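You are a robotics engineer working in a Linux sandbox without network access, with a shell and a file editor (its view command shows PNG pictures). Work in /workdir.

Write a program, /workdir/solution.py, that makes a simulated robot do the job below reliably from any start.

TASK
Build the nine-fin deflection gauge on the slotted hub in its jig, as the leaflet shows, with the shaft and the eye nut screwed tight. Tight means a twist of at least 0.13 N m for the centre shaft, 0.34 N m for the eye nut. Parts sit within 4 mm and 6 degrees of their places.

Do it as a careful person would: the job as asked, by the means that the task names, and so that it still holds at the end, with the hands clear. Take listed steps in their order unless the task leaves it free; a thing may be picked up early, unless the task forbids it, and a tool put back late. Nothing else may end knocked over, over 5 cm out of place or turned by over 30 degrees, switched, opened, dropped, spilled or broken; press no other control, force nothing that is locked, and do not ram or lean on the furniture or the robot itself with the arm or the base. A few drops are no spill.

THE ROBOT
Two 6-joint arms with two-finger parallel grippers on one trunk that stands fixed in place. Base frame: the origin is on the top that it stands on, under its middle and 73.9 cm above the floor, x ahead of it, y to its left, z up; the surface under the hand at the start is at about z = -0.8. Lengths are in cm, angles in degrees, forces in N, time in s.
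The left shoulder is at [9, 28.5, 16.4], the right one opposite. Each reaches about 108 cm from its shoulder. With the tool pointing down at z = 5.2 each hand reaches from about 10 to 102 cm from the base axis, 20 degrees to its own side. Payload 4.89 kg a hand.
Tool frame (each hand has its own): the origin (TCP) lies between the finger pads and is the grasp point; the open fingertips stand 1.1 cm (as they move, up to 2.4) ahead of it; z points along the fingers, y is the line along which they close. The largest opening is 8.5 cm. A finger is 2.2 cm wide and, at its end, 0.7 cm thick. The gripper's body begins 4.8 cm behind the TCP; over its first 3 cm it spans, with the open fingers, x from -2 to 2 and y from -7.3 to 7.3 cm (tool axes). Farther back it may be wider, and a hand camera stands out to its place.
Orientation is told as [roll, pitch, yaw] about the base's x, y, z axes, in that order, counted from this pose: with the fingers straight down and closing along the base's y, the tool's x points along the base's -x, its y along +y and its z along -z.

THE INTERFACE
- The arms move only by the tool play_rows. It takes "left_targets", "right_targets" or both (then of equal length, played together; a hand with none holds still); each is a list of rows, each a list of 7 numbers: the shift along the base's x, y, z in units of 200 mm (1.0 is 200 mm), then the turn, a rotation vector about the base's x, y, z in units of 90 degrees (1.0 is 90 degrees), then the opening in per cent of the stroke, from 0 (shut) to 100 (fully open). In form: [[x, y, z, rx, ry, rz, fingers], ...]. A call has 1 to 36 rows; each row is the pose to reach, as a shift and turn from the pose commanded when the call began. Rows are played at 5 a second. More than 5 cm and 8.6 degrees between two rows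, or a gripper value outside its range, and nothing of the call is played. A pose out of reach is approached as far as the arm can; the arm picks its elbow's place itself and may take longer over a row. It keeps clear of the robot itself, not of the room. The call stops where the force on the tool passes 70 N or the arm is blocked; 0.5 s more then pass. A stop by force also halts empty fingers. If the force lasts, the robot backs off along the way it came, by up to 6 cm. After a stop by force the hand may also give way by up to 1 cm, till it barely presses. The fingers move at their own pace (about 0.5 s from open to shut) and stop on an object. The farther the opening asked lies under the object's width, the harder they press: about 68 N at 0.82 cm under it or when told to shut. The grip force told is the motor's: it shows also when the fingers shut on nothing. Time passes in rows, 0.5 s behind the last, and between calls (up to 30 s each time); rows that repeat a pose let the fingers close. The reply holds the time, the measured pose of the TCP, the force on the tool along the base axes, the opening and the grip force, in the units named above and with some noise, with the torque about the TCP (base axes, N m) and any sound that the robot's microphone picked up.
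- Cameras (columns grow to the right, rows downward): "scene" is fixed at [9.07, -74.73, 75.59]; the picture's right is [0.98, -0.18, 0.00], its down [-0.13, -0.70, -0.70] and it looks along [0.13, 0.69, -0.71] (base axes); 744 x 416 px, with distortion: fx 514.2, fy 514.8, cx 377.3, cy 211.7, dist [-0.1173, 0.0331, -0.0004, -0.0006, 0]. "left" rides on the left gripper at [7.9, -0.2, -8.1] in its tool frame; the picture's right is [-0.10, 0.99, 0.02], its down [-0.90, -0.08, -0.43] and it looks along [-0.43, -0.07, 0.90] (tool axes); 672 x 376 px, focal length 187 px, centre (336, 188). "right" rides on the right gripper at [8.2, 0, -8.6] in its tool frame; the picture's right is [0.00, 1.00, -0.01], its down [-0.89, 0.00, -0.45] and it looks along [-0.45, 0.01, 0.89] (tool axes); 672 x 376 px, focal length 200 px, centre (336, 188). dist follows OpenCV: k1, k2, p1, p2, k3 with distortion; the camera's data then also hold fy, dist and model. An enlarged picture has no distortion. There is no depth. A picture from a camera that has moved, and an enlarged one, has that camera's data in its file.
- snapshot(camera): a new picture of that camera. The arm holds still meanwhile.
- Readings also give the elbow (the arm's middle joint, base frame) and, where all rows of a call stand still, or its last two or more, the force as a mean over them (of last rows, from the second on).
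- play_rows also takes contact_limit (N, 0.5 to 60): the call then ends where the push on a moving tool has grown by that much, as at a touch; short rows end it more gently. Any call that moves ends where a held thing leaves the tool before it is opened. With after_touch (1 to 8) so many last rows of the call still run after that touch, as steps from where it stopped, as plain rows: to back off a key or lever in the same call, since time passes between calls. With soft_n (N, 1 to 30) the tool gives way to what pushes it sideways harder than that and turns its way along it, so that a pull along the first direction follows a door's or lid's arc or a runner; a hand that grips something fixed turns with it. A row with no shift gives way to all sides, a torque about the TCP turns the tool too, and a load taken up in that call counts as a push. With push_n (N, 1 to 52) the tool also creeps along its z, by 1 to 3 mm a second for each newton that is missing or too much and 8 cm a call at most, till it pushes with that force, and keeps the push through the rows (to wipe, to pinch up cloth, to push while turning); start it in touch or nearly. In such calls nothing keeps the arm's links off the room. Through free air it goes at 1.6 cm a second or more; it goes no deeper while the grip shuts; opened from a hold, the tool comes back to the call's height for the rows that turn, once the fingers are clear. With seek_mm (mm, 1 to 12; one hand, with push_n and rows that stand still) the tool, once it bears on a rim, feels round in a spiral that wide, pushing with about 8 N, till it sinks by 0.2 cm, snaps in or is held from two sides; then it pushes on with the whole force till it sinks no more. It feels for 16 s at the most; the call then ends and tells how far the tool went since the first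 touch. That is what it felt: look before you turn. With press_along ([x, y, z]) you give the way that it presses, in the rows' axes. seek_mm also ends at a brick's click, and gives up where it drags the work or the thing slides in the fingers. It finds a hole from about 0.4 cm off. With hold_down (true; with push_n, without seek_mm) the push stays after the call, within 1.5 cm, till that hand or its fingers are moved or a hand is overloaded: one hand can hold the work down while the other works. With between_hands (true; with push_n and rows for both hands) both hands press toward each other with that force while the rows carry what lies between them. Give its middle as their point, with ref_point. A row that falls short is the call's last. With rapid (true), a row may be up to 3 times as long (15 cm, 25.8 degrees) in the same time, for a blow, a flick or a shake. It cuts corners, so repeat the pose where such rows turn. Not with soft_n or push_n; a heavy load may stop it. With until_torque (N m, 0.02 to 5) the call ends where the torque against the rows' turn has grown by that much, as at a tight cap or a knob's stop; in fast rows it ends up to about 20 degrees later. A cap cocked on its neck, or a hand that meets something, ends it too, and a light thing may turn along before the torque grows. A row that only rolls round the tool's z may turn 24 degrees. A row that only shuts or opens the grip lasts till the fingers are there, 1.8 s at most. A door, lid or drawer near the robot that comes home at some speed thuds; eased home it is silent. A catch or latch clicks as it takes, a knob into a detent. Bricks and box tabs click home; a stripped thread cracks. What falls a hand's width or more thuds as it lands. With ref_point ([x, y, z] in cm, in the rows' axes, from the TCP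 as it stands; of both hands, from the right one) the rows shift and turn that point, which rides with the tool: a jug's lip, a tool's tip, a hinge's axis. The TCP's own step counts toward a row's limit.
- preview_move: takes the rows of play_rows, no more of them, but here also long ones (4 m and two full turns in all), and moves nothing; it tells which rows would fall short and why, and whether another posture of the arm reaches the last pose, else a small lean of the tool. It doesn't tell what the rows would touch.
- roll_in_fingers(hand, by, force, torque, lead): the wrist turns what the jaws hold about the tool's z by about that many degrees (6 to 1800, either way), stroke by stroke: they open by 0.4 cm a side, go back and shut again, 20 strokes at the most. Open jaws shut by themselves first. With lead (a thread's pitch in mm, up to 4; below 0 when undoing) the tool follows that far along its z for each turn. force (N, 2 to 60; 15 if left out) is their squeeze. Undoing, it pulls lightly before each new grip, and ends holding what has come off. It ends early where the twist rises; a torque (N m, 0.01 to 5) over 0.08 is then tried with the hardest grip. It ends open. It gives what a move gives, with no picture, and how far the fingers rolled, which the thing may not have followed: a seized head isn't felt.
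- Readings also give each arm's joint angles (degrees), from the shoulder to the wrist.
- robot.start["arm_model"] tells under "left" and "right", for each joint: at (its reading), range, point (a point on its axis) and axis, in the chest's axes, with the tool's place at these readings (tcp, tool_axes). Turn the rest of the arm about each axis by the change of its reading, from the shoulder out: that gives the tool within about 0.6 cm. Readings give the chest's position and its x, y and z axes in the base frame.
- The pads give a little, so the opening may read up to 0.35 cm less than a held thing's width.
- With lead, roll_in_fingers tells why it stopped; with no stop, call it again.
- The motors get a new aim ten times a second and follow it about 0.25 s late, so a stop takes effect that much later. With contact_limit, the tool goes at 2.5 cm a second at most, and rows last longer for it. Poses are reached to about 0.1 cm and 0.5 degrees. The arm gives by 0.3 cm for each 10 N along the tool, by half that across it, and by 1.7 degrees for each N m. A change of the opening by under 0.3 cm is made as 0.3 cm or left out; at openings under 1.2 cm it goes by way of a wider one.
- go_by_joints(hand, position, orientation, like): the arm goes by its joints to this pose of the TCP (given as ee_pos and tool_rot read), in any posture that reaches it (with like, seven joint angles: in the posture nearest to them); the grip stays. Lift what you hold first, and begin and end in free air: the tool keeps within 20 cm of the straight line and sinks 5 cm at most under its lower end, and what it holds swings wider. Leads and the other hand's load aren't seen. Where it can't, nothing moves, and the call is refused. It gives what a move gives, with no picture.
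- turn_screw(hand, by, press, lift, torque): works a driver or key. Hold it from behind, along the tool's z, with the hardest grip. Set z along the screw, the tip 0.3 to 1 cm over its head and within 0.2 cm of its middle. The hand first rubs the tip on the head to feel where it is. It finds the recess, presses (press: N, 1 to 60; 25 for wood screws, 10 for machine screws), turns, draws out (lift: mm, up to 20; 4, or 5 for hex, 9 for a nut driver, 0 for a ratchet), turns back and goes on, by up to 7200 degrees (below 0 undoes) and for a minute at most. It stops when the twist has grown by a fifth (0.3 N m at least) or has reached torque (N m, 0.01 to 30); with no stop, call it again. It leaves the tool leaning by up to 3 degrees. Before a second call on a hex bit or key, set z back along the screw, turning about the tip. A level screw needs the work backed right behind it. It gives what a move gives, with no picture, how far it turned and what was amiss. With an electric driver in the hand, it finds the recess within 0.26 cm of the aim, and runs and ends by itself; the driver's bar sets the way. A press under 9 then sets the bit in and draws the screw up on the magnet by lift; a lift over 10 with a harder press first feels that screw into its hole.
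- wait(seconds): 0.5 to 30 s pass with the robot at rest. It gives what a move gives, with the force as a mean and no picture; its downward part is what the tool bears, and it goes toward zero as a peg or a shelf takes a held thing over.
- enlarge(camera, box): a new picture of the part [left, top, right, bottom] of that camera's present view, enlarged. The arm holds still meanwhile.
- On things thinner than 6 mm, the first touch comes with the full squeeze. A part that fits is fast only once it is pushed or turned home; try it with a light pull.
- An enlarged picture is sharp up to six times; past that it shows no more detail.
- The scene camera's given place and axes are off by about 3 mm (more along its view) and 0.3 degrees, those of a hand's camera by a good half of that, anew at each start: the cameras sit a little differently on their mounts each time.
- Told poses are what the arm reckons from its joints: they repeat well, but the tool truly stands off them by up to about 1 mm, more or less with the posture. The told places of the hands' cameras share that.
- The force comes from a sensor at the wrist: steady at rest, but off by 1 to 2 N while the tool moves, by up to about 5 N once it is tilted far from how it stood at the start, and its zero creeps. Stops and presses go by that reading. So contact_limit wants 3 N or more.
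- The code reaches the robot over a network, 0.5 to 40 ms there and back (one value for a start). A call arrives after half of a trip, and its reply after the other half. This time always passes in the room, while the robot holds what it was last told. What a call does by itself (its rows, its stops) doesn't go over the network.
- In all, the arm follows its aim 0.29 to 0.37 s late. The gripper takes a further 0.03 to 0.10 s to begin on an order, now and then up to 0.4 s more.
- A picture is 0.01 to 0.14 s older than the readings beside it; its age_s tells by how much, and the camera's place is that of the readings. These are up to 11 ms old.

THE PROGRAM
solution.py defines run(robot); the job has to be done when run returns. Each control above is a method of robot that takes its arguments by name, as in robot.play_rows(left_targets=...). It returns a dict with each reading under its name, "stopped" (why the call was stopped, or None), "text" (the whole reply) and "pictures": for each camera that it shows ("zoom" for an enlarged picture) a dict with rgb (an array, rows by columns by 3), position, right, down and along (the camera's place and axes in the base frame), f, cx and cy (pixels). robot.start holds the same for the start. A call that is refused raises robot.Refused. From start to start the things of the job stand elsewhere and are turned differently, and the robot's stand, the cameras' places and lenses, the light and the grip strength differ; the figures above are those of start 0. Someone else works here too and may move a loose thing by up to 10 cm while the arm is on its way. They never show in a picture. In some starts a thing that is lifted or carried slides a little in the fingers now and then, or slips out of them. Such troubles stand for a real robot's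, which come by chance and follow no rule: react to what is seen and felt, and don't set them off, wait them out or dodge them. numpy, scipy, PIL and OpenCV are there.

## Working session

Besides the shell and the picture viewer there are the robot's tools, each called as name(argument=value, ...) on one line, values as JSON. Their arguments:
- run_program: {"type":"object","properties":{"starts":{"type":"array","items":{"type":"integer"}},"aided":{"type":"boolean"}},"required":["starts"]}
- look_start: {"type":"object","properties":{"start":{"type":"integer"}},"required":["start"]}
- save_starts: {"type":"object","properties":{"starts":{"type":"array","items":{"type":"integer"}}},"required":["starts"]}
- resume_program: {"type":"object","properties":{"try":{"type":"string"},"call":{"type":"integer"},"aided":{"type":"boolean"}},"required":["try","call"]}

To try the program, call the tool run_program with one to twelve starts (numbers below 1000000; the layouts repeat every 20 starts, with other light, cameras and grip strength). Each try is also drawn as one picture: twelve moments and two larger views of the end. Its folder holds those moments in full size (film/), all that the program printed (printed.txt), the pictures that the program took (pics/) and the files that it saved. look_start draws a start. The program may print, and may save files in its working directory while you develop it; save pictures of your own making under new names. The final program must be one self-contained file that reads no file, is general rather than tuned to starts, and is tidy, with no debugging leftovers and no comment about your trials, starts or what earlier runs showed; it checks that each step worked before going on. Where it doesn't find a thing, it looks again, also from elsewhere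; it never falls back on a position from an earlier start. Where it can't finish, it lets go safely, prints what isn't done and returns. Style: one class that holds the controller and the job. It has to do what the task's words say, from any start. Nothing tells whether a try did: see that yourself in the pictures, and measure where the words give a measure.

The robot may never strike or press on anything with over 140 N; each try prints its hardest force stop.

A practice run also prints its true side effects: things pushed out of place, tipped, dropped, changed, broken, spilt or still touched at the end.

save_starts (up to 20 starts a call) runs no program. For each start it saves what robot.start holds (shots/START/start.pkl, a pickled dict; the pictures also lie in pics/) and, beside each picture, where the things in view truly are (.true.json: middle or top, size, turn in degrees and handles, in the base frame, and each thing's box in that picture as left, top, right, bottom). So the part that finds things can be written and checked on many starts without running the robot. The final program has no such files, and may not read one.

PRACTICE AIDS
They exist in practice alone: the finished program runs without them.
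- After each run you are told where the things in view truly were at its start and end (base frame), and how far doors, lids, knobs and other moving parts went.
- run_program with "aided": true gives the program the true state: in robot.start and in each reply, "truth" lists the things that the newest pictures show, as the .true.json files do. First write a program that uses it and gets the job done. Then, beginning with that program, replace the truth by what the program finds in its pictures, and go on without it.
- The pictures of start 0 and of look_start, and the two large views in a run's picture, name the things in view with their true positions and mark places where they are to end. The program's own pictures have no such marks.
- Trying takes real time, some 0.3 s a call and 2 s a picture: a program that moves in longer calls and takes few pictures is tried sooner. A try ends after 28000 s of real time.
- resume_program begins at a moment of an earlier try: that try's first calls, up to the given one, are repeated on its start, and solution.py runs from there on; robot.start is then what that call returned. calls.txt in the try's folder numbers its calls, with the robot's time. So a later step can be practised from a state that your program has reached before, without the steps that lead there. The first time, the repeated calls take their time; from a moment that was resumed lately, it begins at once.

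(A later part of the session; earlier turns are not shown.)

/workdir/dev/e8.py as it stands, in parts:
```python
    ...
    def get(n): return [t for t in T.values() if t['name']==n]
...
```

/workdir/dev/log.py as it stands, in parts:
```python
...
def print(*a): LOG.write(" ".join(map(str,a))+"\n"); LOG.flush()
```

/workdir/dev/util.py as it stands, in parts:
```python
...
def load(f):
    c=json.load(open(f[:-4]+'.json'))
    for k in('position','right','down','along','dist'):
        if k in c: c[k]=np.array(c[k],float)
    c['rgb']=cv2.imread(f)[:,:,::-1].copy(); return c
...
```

save_starts(starts=[105,125,145,165,185,205,225,245,265,285,101,102,103,104,106,107,108,109,110,111])

```text
shots/105: start.pkl, pics/000_scene.true.json, pics/000_right.true.json, pics/000_left.true.json
shots/125: start.pkl, pics/000_scene.true.json, pics/000_right.true.json, pics/000_left.true.json
shots/145: start.pkl, pics/000_scene.true.json, pics/000_right.true.json, pics/000_left.true.json
shots/165: start.pkl, pics/000_scene.true.json, pics/000_right.true.json, pics/000_left.true.json
shots/185: start.pkl, pics/000_scene.true.json, pics/000_right.true.json, pics/000_left.true.json
shots/205: start.pkl, pics/000_scene.true.json, pics/000_right.true.json, pics/000_left.true.json
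shots/225: start.pkl, pics/000_scene.true.json, pics/000_right.true.json, pics/000_left.true.json
shots/245: start.pkl, pics/000_scene.true.json, pics/000_right.true.json, pics/000_left.true.json
shots/265: start.pkl, pics/000_scene.true.json, pics/000_right.true.json, pics/000_left.true.json
shots/285: start.pkl, pics/000_scene.true.json, pics/000_right.true.json, pics/000_left.true.json
shots/101: start.pkl, pics/000_scene.true.json, pics/000_right.true.json, pics/000_left.true.json
shots/102: start.pkl, pics/000_scene.true.json, pics/000_right.true.json, pics/000_left.true.json
shots/103: start.pkl, pics/000_scene.true.json, pics/000_right.true.json, pics/000_left.true.json
shots/104: start.pkl, pics/000_scene.true.json, pics/000_right.true.json, pics/000_left.true.json
shots/106: start.pkl, pics/000_scene.true.json, pics/000_right.true.json, pics/000_left.true.json
shots/107: start.pkl, pics/000_scene.true.json, pics/000_right.true.json, pics/000_left.true.json
shots/108: start.pkl, pics/000_scene.true.json, pics/000_right.true.json, pics/000_left.true.json
shots/109: start.pkl, pics/000_scene.true.json, pics/000_right.true.json, pics/000_left.true.json
shots/110: start.pkl, pics/000_scene.true.json, pics/000_right.true.json, pics/000_left.true.json
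shots/111: start.pkl, pics/000_scene.true.json, pics/000_right.true.json, pics/000_left.true.json
```

```bash
cd /workdir && python3 - <<'E'
import pickle,glob
for n in [105, 125, 145, 165, 185, 205, 225, 245, 265, 285, 101, 102, 103, 104, 106, 107, 108, 109, 110, 111]:
    s=pickle.load(open(f'shots/{n}/start.pkl','rb'))
    print(n,s['left_ee_pos'],s['left_joint angles'],s['right_ee_pos'],s['right_joint angles'])
s=pickle.load(open(f'shots/105/start.pkl','rb'))
print(s['arm_model'])
E
```

```text
105 [38.66, -3.75, 37.45] [40.7, 7.5, 0.0, 77.9, 85.4, 90.0, 40.7] [24.34, -73.71, 43.05] [141.5, -73.9, 0.0, 69.1, -4.8, 90.0, 141.5]
125 [56.14, 0.27, 30.19] [27.9, 20.2, 0.0, 72.6, 92.8, 90.0, 27.9] [24.21, -30.42, 35.34] [-5.9, -45.0, 0.0, 115.5, 70.6, 90.1, -5.9]
145 [61.11, 2.24, 28.94] [24.4, 24.3, 0.0, 68.6, 92.9, 90.0, 24.5] [40.05, -39.29, 37.24] [-18.4, -23.9, 0.0, 104.8, 80.8, 90.2, -18.3]
165 [38.39, -5.64, 37.85] [42.3, 9.5, 0.0, 75.0, 84.5, 90.0, 42.3] [23.52, -30.95, 33.01] [-7.9, -47.7, 0.0, 119.6, 71.9, 90.1, -7.9]
185 [55.83, -5.33, 30.95] [32.3, 25.3, 0.0, 64.2, 89.6, 90.0, 32.3] [39.38, -39.99, 35.78] [-20.0, -25.3, 0.0, 107.8, 82.5, 90.2, -20.0]
205 [38.49, -4.72, 32.49] [41.6, 8.3, 0.0, 84.3, 92.6, 90.0, 41.4] [39.57, -39.9, 30.45] [-19.8, -25.6, 0.0, 115.7, 90.2, 90.1, -19.8]
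225 [56.11, -0.98, 31.37] [28.9, 21.3, 0.0, 69.3, 90.6, 90.0, 28.9] [38.97, -40.31, 31.18] [-21.1, -26.6, 0.0, 115.2, 88.6, 89.9, -21.1]
245 [56.03, -2.95, 31.1] [30.4, 23.2, 0.0, 67.1, 90.2, 90.0, 30.5] [32.41, -34.65, 29.03] [-13.8, -36.4, 0.0, 122.5, 86.2, 90.0, -13.8]
265 [47.18, -5.28, 28.82] [36.6, 16.8, 0.0, 79.2, 96.0, 90.0, 36.6] [24.09, -30.47, 30.56] [-6.2, -47.4, 0.0, 123.3, 75.9, 90.0, -6.2]
285 [38.79, -3.08, 33.47] [40.1, 6.6, 0.0, 84.9, 91.6, 90.0, 40.2] [31.33, -35.62, 33.36] [-16.8, -37.8, 0.0, 116.6, 78.8, 90.0, -16.8]
101 [60.7, 24.22, 29.75] [4.5, 9.4, 0.0, 87.0, 96.4, 90.0, 4.5] [49.6, -26.12, 31.34] [3.2, -6.3, 0.0, 100.8, 94.5, 90.0, 3.2]
102 [43.63, 47.19, 32.94] [-28.5, -18.8, 0.0, 108.0, 89.3, 90.0, -28.5] [55.91, -4.3, 35.01] [24.7, 16.3, 0.0, 70.7, 87.1, 90.0, 24.7]
103 [54.77, 25.75, 28.71] [3.2, 1.1, 0.0, 97.7, 98.9, 89.9, 3.3] [53.63, -16.32, 31.1] [14.0, 4.5, 0.0, 90.6, 95.2, 90.0, 14.0]
104 [49.99, 25.44, 37.85] [4.0, -5.4, 0.0, 90.5, 85.1, 90.0, 4.0] [51.25, -22.83, 39.15] [7.2, -2.2, 0.0, 85.6, 83.4, 90.0, 7.2]
106 [52.33, 20.2, 30.76] [10.0, 0.6, 0.0, 95.2, 95.7, 90.0, 10.0] [53.42, -17.01, 28.61] [13.3, 4.3, 0.0, 94.4, 98.7, 89.9, 13.3]
107 [58.49, 39.19, 38.29] [-11.7, 2.4, 0.0, 82.3, 84.7, 90.0, -11.6] [57.36, -19.52, 30.99] [9.8, 7.3, 0.0, 87.5, 94.8, 90.0, 9.9]
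108 [51.57, 22.05, 38.11] [8.0, -1.5, 0.0, 86.5, 84.9, 90.0, 8.0] [52.03, -20.85, 29.54] [9.3, 0.0, 0.0, 97.6, 97.6, 89.9, 9.4]
109 [31.91, 35.13, 37.65] [-15.0, -35.1, 0.0, 109.3, 74.1, 90.1, -15.0] [38.57, 4.5, 31.33] [41.3, 8.2, 0.0, 86.1, 94.4, 90.0, 41.2]
110 [59.29, 31.82, 37.2] [-3.5, 4.7, 0.0, 81.5, 86.2, 90.0, -3.5] [54.99, -23.22, 29.06] [6.2, 2.6, 0.0, 95.6, 98.3, 90.0, 6.2]
111 [52.48, 19.9, 33.67] [10.3, 0.6, 0.0, 91.0, 91.7, 90.1, 10.2] [50.6, -24.19, 38.35] [5.6, -3.8, 0.0, 88.3, 84.4, 90.1, 5.7]
{'left': {'at': [40.69, 7.49, 0.0, 77.93, 85.39, 90.01, 40.72], 'range': [[-170.0, 170.0], [-95.0, 112.0], [0.0, 0.0], [2.0, 164.0], [-66.0, 273.0], [-170.0, 170.0], [-175.0, 175.0]], 'point': [[6.0, 42.0, 0.0], [-3.0, 31.54, 0.0], [-3.0, 31.54, 0.0], [9.74, 37.86, 42.14], [39.37, 12.38, 45.27], [31.09, 2.75, 45.27], [38.67, -3.76, 35.27]], 'axis': [[0.0, 0.0, -1.0], [0.652, 0.7582, 0.0], [0.0, 0.0, 0.0], [0.652, 0.7582, 0.0], [-0.652, -0.7582, 0.0], [0.7582, -0.652, -0.0005], [0.0003, -0.0005, 1.0]], 'slides': [False, False, False, False, False, False, False], 'tcp': [38.66, -3.76, 21.06], 'tool_axes': [[-1.0, -0.0004, 0.0003], [-0.0004, 1.0, 0.0005], [-0.0003, 0.0005, -1.0]]}, 'right': {'at': [141.5, -73.9, 0.0, 69.11, -4.79, 89.99, 141.49], 'range': [[-170.0, 170.0], [-95.0, 112.0], [0.0, 0.0], [2.0, 164.0], [-66.0, 273.0], [-170.0, 170.0], [-175.0, 175.0]], 'point': [[6.0, -42.0, 0.0], [-2.59, -52.8, 0.0], [-2.59, -52.8, 0.0], [37.52, -67.97, 11.79], [40.08, -70.01, 50.85], [32.17, -79.95, 50.85], [24.35, -73.72, 40.85]], 'axis': [[0.0, 0.0, 1.0], [-0.6226, -0.7826, 0.0], [0.0, 0.0, 0.0], [-0.6226, -0.7826, 0.0], [0.6226, 0.7826, 0.0], [0.7826, -0.6226, 0.0], [-0.0002, -0.0002, -1.0]], 'slides': [False, False, False, False, False, False, False], 'tcp': [24.34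, -73.72, 26.65], 'tool_axes': [[-1.0, -0.0002, 0.0002], [-0.0002, 1.0, -0.0002], [-0.0002, -0.0002, -1.0]]}}
```

View /workdir/runs/012_start105/film.png

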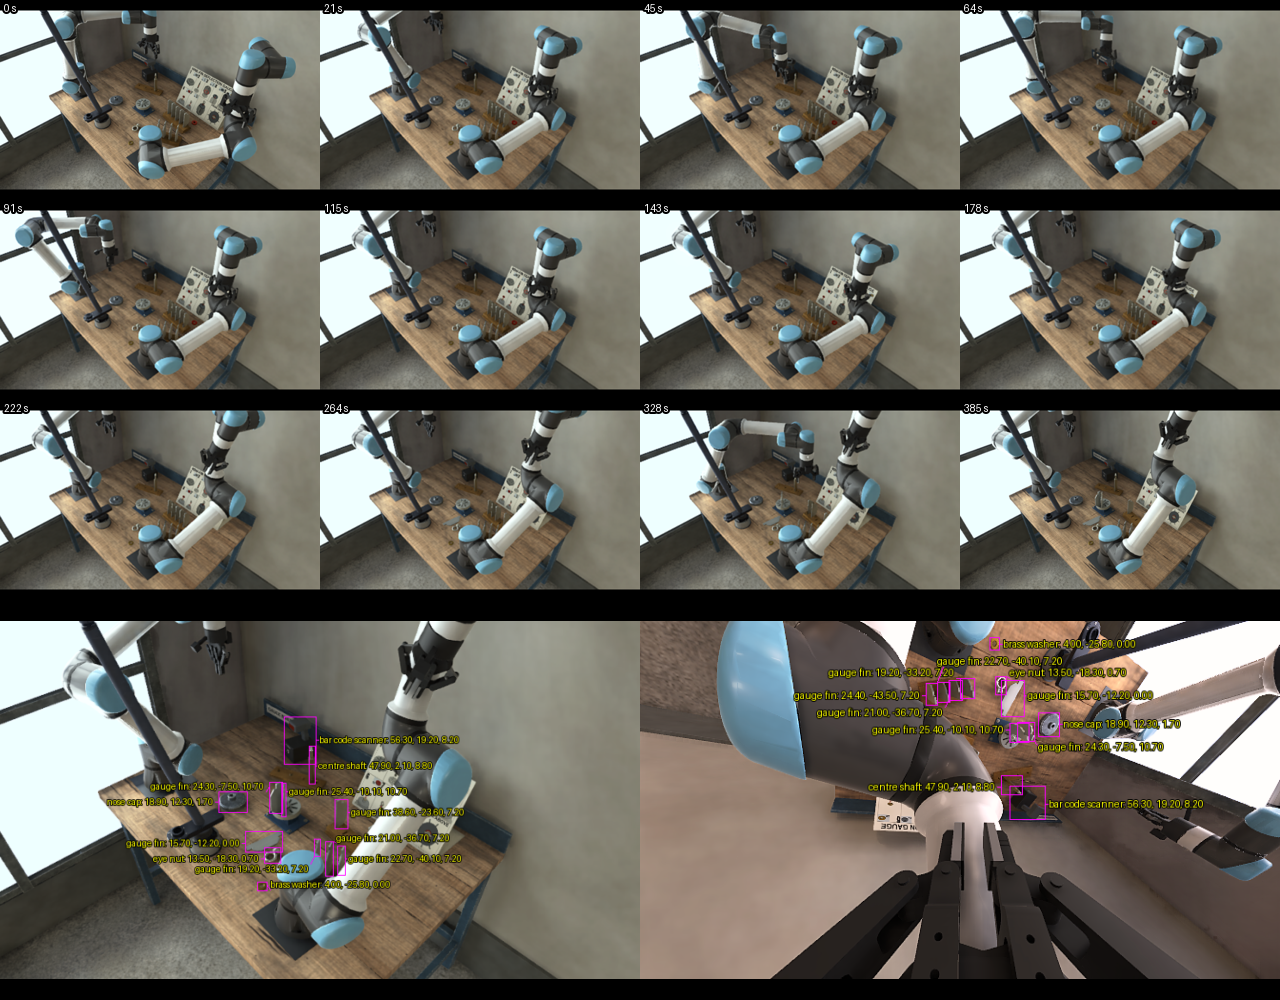

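```bash
cd /workdir
cat > dev/data.py <<'E'
import pickle,json,cv2,numpy as np,glob
def views(n,kinds=None,run='012'):
    d=sorted(glob.glob(f'/workdir/runs/{run}_start{n}'))[-1]
    out=[]
    with open(d+'/views.pkl','rb') as F:
        while True:
            try: q=pickle.load(F)
            except EOFError: break
            if kinds and q['tag'][0] not in kinds: continue
            q['rgb']=cv2.imdecode(q['rgb'],1)
            for k in('position','right','down','along'): q[k]=np.array(q[k],float)
            out.append(q)
    return out
def truth(n,run='012'):
    d=sorted(glob.glob(f'/workdir/runs/{run}_start{n}'))[-1]
    return json.load(open(d+'/truth.json'))
def grid(ims,cols,scale=1):
    ims=[cv2.resize(i,None,fx=scale,fy=scale,interpolation=cv2.INTER_AREA) for i in ims]
    H=max(i.shape[0] for i in ims); W=max(i.shape[1] for i in ims)
    ims=[np.pad(i if i.ndim==3 else np.dstack([i]*3),((0,H-i.shape[0]+2),(0,W-i.shape[1]+2),(0,0))) for i in ims]
    ims+=[ims[0]*0]*(-len(ims)%cols)
    return np.vstack([np.hstack(ims[k:k+cols]) for k in range(0,len(ims),cols)])
def save(f,im): cv2.imwrite('/workdir/tmp/'+f,np.clip(im,0,255).astype(np.uint8)[:,:,::-1] if im.ndim==3 else im)
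E
python3 - <<'E'
import sys; sys.path.insert(0,'dev')
from data import *
ims=[]
for n in (100,101,102,103,104,106,107,108):
    v=views(n,['survey'])
    best=max(v,key=lambda q:sum(t['name'] in('gauge fin',) for t in q['truth'] if 'box' in t)*0+sum(1 for t in q['truth'] if t['name']=='slotted hub'))
    ims.append(v[2 if n%2 else 14]['rgb'])
print(v[0].keys(), v[0]['truth'][0])
save('a.png',grid(ims,2))
E
```

```text
dict_keys(['position', 'right', 'down', 'along', 'f', 'cx', 'cy', 'age_s', 'rgb', 'tag', 'hand', 'tcp', 'R', 'w', 'truth']) {'name': 'gauge fin', 'centre': [50.5, -21.0, 7.0], 'size': [4.7, 0.5, 13.9], 'yaw': 19.0, 'tilt': 0, 'foot_top_z': [0.1, 14.0]}
```

View /workdir/tmp/a.png

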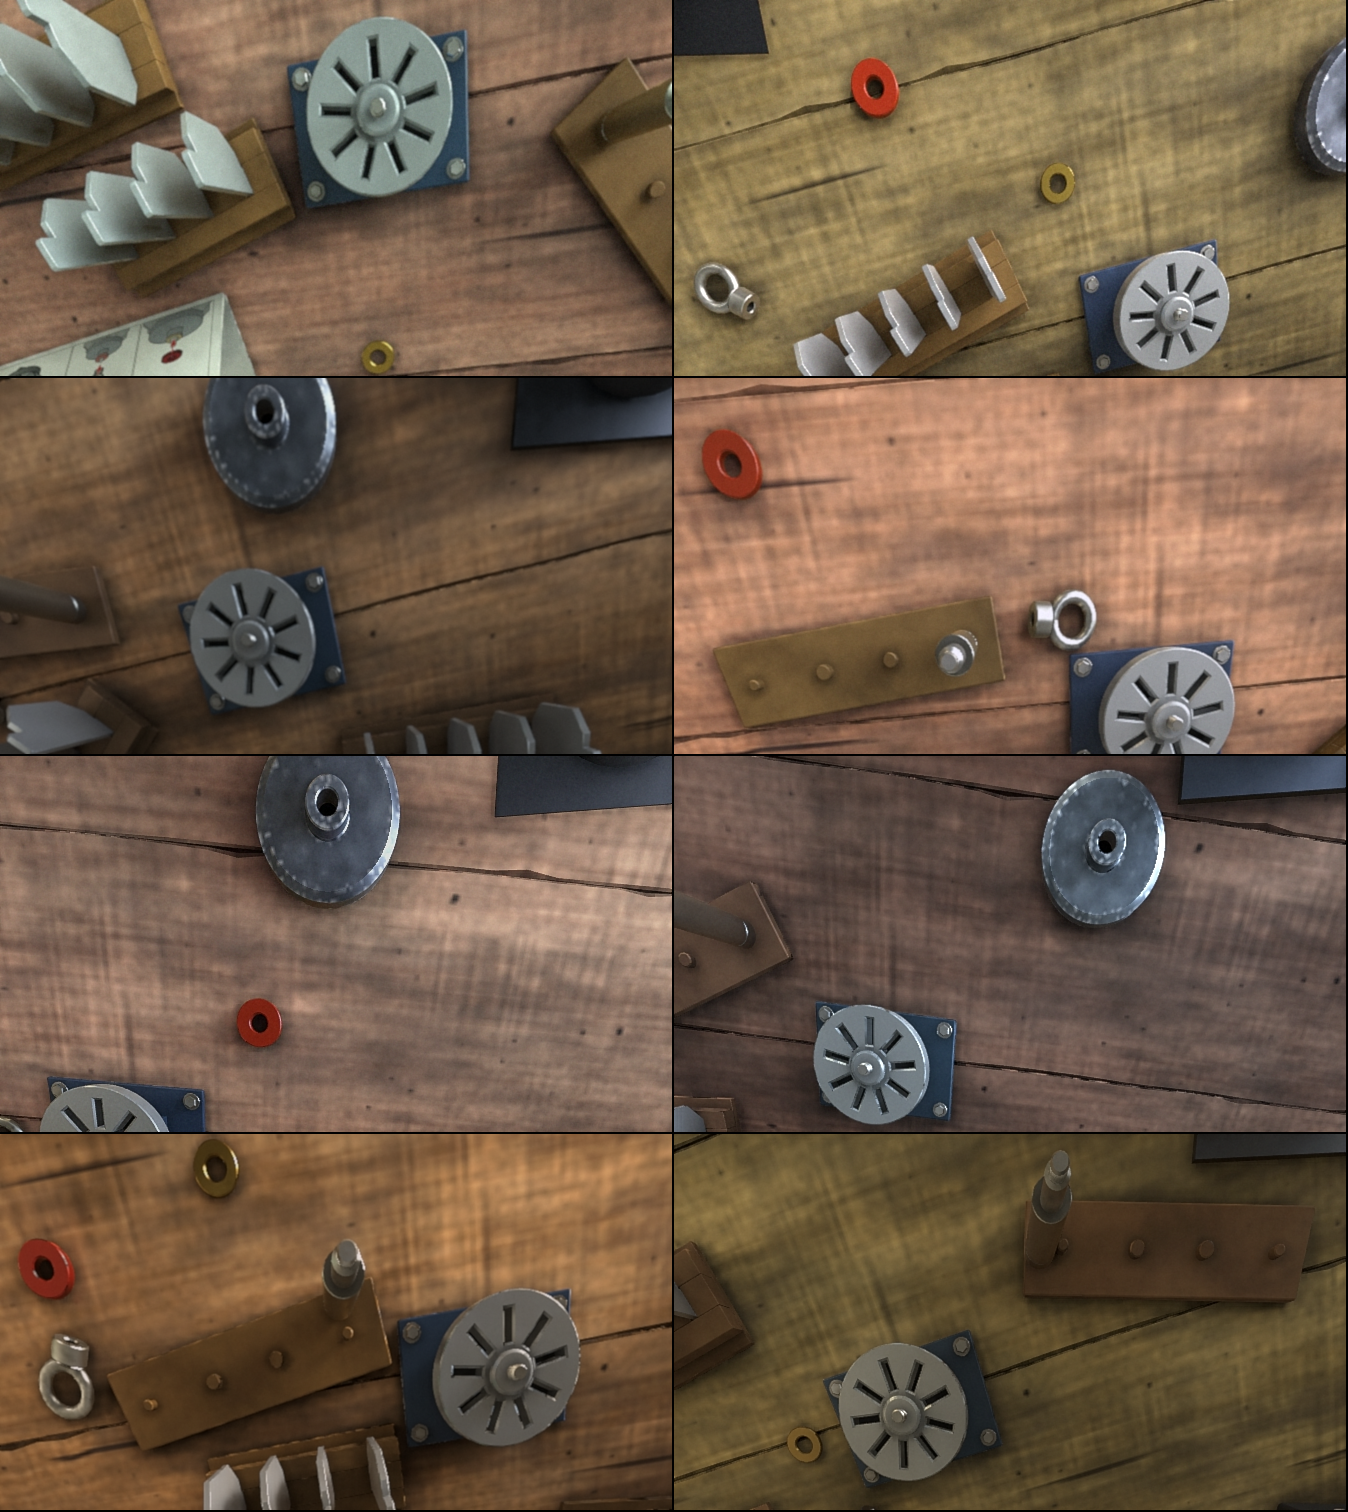

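```bash
cd /workdir && python3 - <<'E'
import sys; sys.path.insert(0,'dev')
from data import *
for n in range(100,110):
    V=views(n); prev=None
    for i,v in enumerate(V):
        cur=[(t['name'],np.array(t['centre']),t['yaw'],t['tilt']) for t in v['truth'] if t['name'] in('gauge fin','centre shaft','nose cap','brass washer','red collar','eye nut')]
        if prev is not None and v['tag'][0] not in ('held',):
            for c in cur:
                o=min([p for p in prev if p[0]==c[0]],key=lambda p:np.linalg.norm(p[1]-c[1]),default=None)
                if o is not None and np.linalg.norm(o[1]-c[1])>.15 and not (c[0]=='gauge fin' and c[1][2]>9): print(n,i,v['tag'],v.get('tcp'),o,'->',c)
        prev=cur
    T=truth(n); print(n,len(V),[(t['name'],t['centre'],t['yaw'],t['size']) for t in T if t['name'] in('centre shaft','parts board')])
print(sorted({t['name'] for n in range(100,110) for t in truth(n)}))
E
```

```text
100 108 [('centre shaft', [25.2, 33.0, 8.5], 136.0, [2.3, 2.3, 16.3]), ('parts board', [30.7, 39.0, 0.5], 47.0, [22.1, 6.1, 2.5])]
101 108 [('centre shaft', [51.0, 31.5, 8.9], 86.0, [2.3, 2.3, 15.8]), ('parts board', [52.5, 24.8, 1.1], -67.0, [22.1, 6.1, 2.4])]
102 108 [('centre shaft', [25.6, -7.8, 8.8], -36.0, [2.5, 2.5, 16.8])]
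103 108 [('centre shaft', [35.0, -20.3, 9.4], -26.0, [2.6, 2.6, 16.8]), ('parts board', [36.4, -29.4, 1.1], -81.0, [24.7, 6.9, 2.5])]
104 108 [('centre shaft', [26.6, -24.0, 9.9], -32.0, [2.6, 2.6, 17.6]), ('parts board', [27.5, -33.0, 1.2], -84.0, [24.6, 6.8, 2.7])]
105 108 [('centre shaft', [47.9, 2.1, 8.8], -87.0, [2.3, 2.3, 15.7]), ('parts board', [45.6, 7.6, 1.0], 112.0, [22.0, 6.1, 2.4])]
106 108 [('centre shaft', [23.0, -5.2, 8.0], 53.0, [2.3, 2.3, 15.7])]
107 108 [('centre shaft', [26.2, -17.7, 10.3], -71.0, [2.5, 2.5, 19.0]), ('parts board', [31.7, -25.0, 0.8], -68.0, [23.8, 6.6, 2.9])]
108 108 [('centre shaft', [21.3, 20.6, 8.7], -93.0, [2.3, 2.3, 16.4]), ('parts board', [21.6, 30.6, 0.5], 87.0, [22.3, 6.2, 2.5])]
109 108 [('centre shaft', [7.1, -12.2, 8.2], 64.0, [2.3, 2.3, 16.0])]
['alcohol spray', 'alcohol spray trigger', 'bar code scanner', 'brass washer', 'centre shaft', 'eye nut', 'fin holder', 'gauge fin', 'leaflet', 'nose cap', 'oil can', 'parts board', 'red collar', 'slotted hub']
```

```bash
cd /workdir && python3 - <<'E'
import sys; sys.path.insert(0,'dev')
from data import *
ims=[]
for n in (100,102,108):
    v=views(n,['finhigh','finlow','held'])
    ims+= [q['rgb'] for q in v[20:24]]
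save('a.png',grid(ims,4,.72))
ims=[]
for n in (101,102,106,108):
    v=views(n,['centre shaft','nose cap','brass washer','red collar','eye nut'])
    v.sort(key=lambda q:q['tag'][0])
    ims+= [q['rgb'][:,120:550] for q in v[1::2]]
save('b.png',grid(ims,5,.8))
E
```

```text
(no output)
```

View /workdir/tmp/a.png

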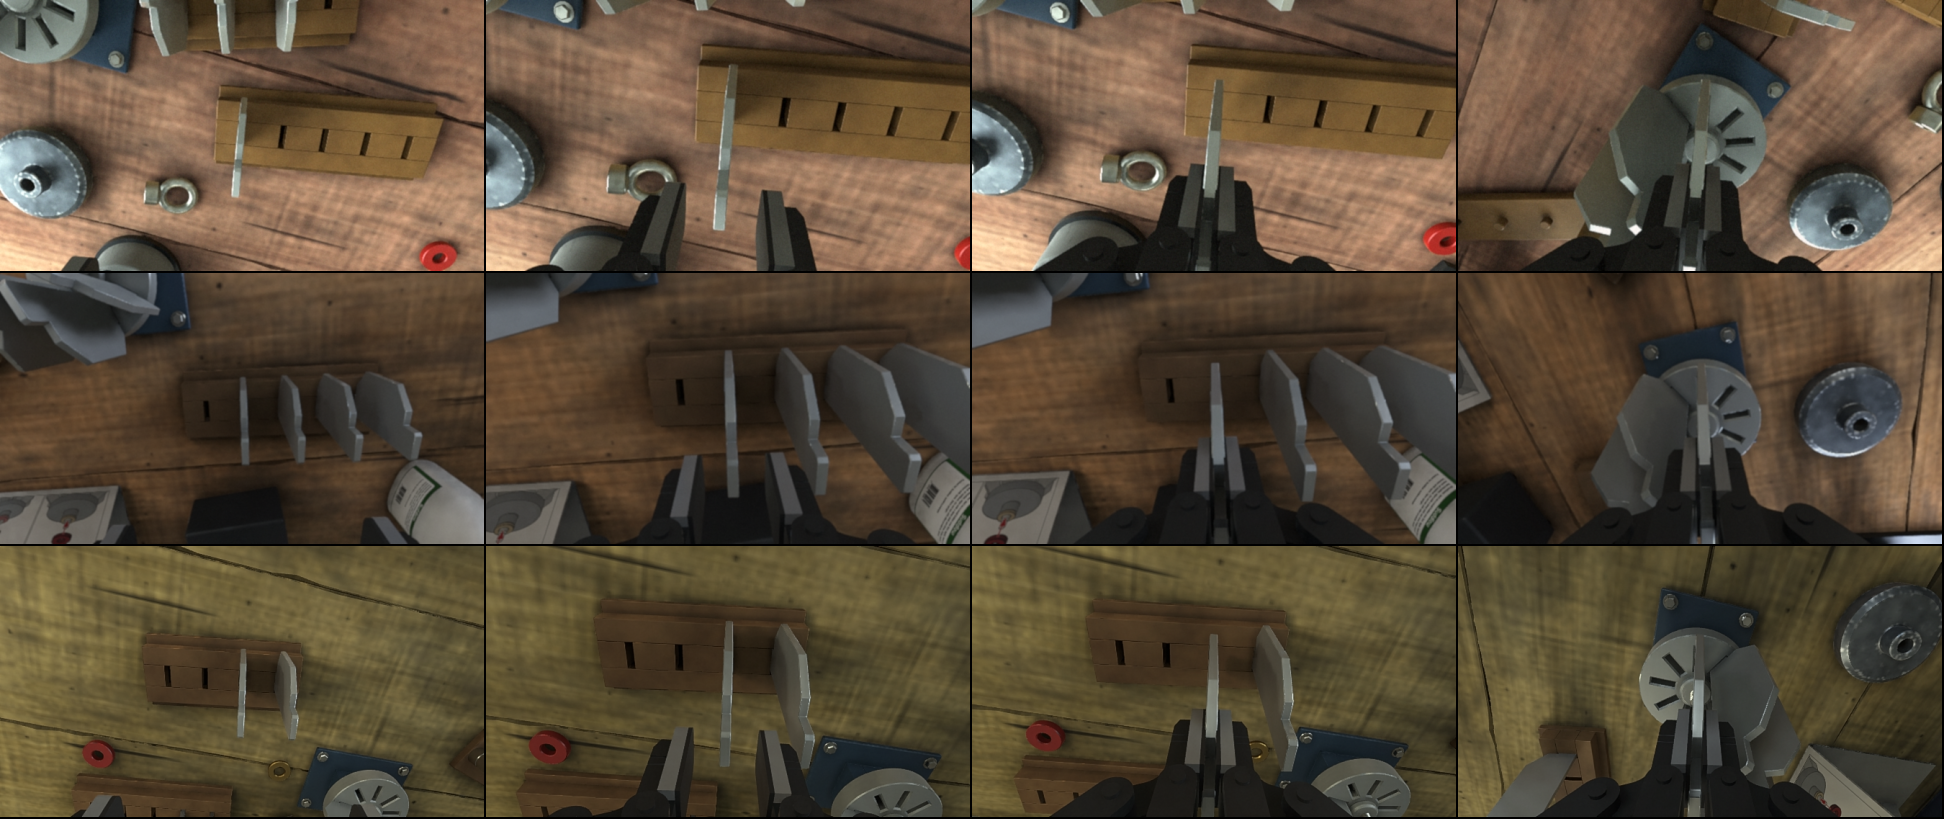

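View /workdir/tmp/b.png

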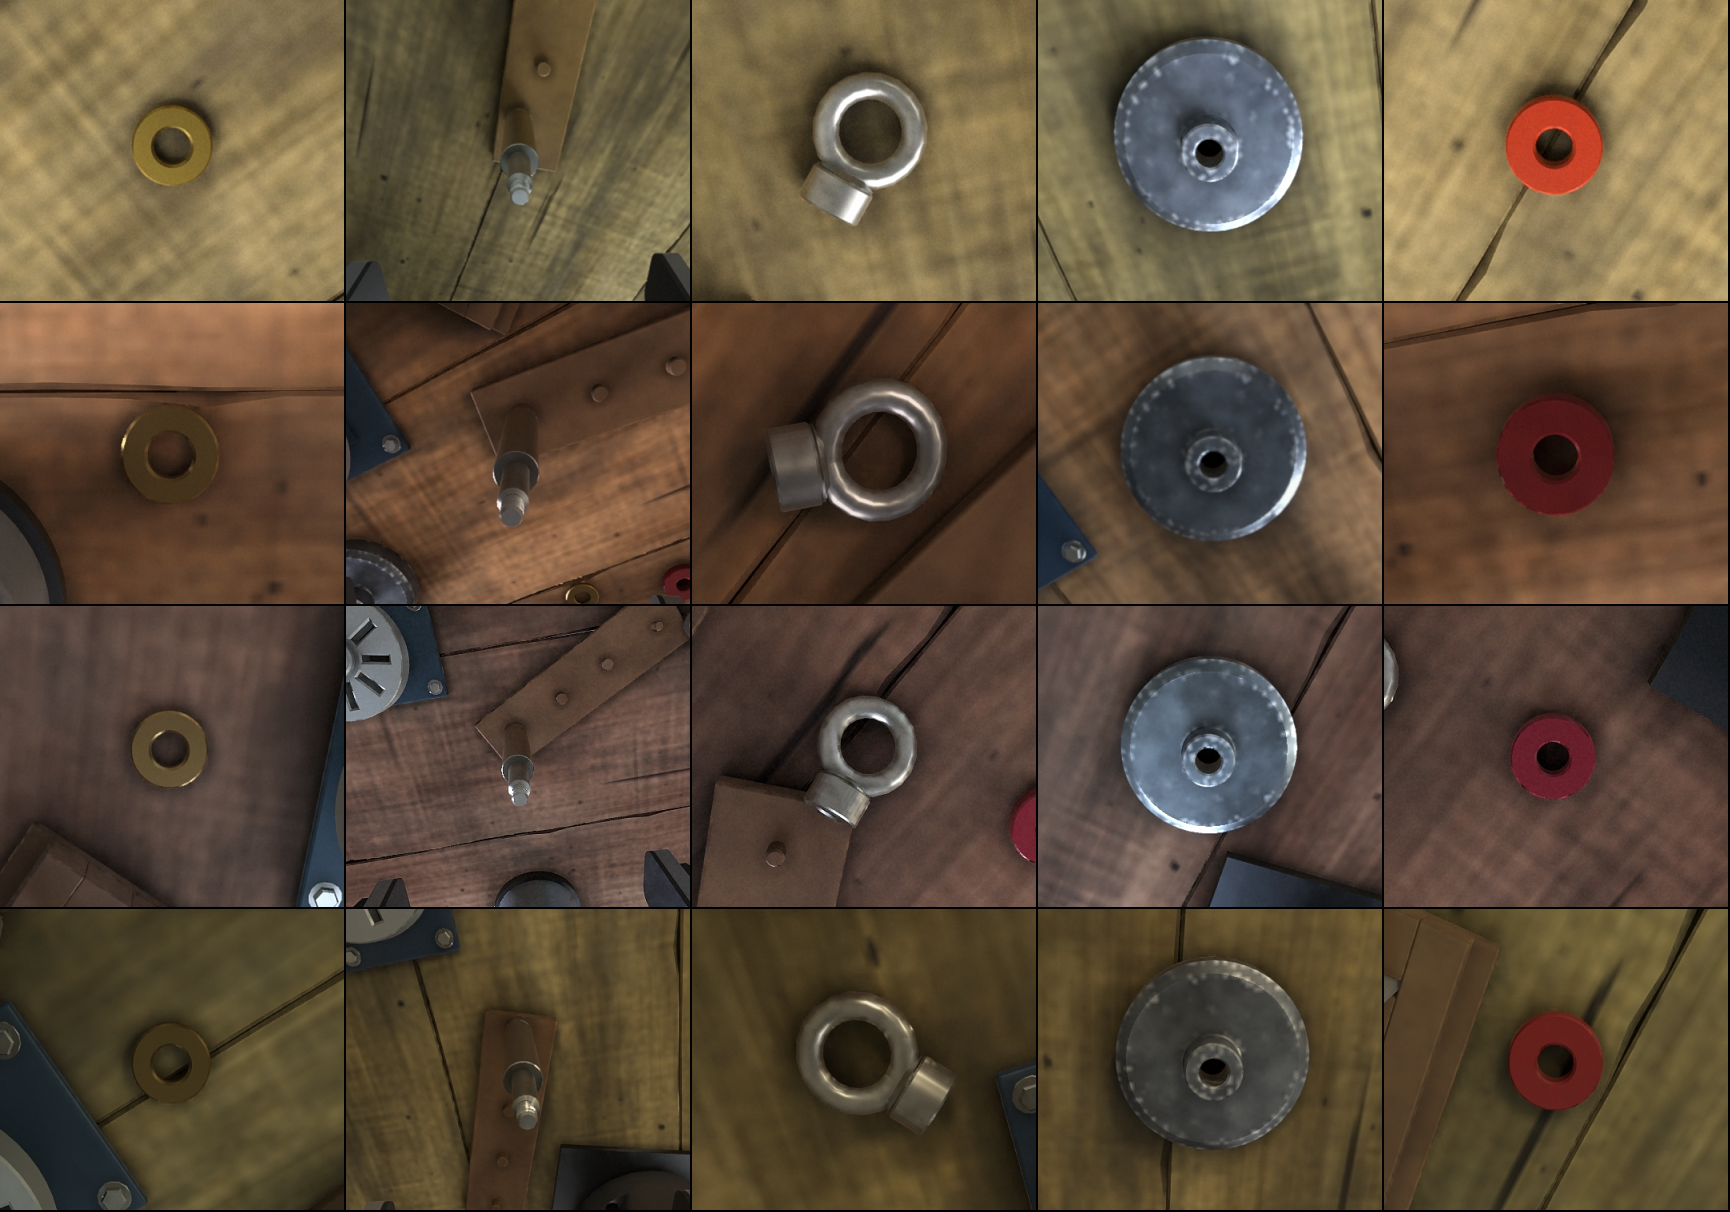

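```bash
cd /workdir && python3 - <<'E'
import sys; sys.path.insert(0,'dev')
from data import *
import json,glob
for n in range(100,110):
    T=truth(n); g=lambda s:[t for t in T if t['name']==s]
    S=g('nose cap')[0]['size'][0]/11.16; K=g('centre shaft')[0]['size'][2]/16.8
    z0=g('red collar')[0]['foot_top_z'][0]
    print(n,'S %.3f K %.3f z0'%(S,K),z0,*[(s[:6],(np.array(g(s)[0]['size'])/[S,S,K]).round(2).tolist(),((np.array(g(s)[0]['foot_top_z'])-z0)/K).round(2).tolist()) for s in('gauge fin','slotted hub','centre shaft','eye nut','fin holder') if g(s)])
ims=[]
for n in (100,102,108):
    v=views(n,['calib']); ims+=[v[0]['rgb'][:,150:522],v[5]['rgb'][:,150:522]]
save('a.png',grid(ims,3,1.5))
E
```

```text
100 S 0.896 K 0.970 z0 -0.8 ('gauge ', [5.13, 0.56, 14.22], [0.82, 15.15]) ('slotte', [11.16, 11.16, 7.52], [1.03, 8.55]) ('centre', [2.57, 2.57, 16.8], [1.24, 18.04]) ('eye nu', [5.02, 2.79, 5.98], [-0.82, 2.78]) ('fin ho', [18.19, 8.59, 2.68], [0.0, 2.68])
101 S 0.896 K 0.940 z0 -0.1 ('gauge ', [5.13, 0.56, 14.25], [0.74, 15.1]) ('slotte', [11.16, 11.16, 7.55], [0.96, 8.51]) ('centre', [2.57, 2.57, 16.8], [1.17, 17.97]) ('eye nu', [5.02, 2.79, 5.95], [-0.96, 2.87]) ('fin ho', [22.54, 8.59, 2.66], [0.0, 2.66])
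102 S 0.959 K 1.000 z0 -0.8 ('gauge ', [5.11, 0.52, 14.3], [0.8, 15.1]) ('slotte', [11.16, 11.16, 7.5], [1.0, 8.6]) ('centre', [2.61, 2.61, 16.8], [1.2, 18.0]) ('eye nu', [5.11, 2.82, 6.0], [-1.1, 3.0]) ('fin ho', [18.25, 8.55, 2.7], [0.0, 2.7])
103 S 1.004 K 1.000 z0 -0.2 ('gauge ', [5.18, 0.5, 14.3], [0.8, 15.1]) ('slotte', [11.16, 11.06, 7.5], [1.0, 8.5]) ('centre', [2.59, 2.59, 16.8], [1.2, 18.0]) ('eye nu', [5.08, 2.79, 6.0], [-1.0, 3.0]) ('fin ho', [18.23, 8.57, 2.7], [0.0, 2.6])
104 S 0.995 K 1.048 z0 -0.1 ('gauge ', [5.13, 0.5, 14.22], [0.76, 15.08]) ('slotte', [11.16, 11.16, 7.54], [0.95, 8.5]) ('centre', [2.61, 2.61, 16.8], [1.24, 17.95]) ('eye nu', [5.03, 2.82, 6.01], [-0.95, 2.86]) ('fin ho', [18.3, 8.55, 2.67], [0.0, 2.58])
105 S 0.896 K 0.935 z0 -0.2 ('gauge ', [5.13, 0.56, 14.34], [0.75, 15.09]) ('slotte', [11.16, 11.05, 7.6], [0.96, 8.56]) ('centre', [2.57, 2.57, 16.8], [1.18, 17.98]) ('eye nu', [5.02, 2.79, 5.99], [-0.96, 2.89])
106 S 0.887 K 0.935 z0 -0.9 ('gauge ', [5.19, 0.56, 14.23], [0.75, 15.09]) ('slotte', [11.16, 11.16, 7.6], [0.96, 8.56]) ('centre', [2.59, 2.59, 16.8], [1.18, 17.98]) ('eye nu', [5.07, 2.82, 5.99], [-1.07, 3.96])
107 S 0.968 K 1.131 z0 -0.6 ('gauge ', [5.17, 0.52, 14.32], [0.8, 15.12]) ('slotte', [11.16, 11.06, 7.6], [0.97, 8.58]) ('centre', [2.58, 2.58, 16.8], [1.24, 18.04]) ('eye nu', [5.06, 2.79, 6.01], [-0.8, 2.56]) ('fin ho', [18.19, 8.58, 2.65], [0.0, 2.65])
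108 S 0.905 K 0.976 z0 -0.7 ('gauge ', [5.19, 0.55, 14.24], [0.82, 15.06]) ('slotte', [11.16, 11.05, 7.58], [1.02, 8.5]) ('centre', [2.54, 2.54, 16.8], [1.23, 17.93]) ('eye nu', [5.08, 2.76, 6.04], [-0.92, 2.77]) ('fin ho', [22.54, 8.62, 2.66], [0.0, 2.66])
109 S 0.887 K 0.952 z0 -1.0 ('gauge ', [5.19, 0.56, 14.28], [0.84, 15.12]) ('slotte', [11.16, 11.16, 7.56], [1.05, 8.61]) ('centre', [2.59, 2.59, 16.8], [1.26, 18.06]) ('eye nu', [5.07, 2.82, 5.98], [-0.84, 2.84])
```

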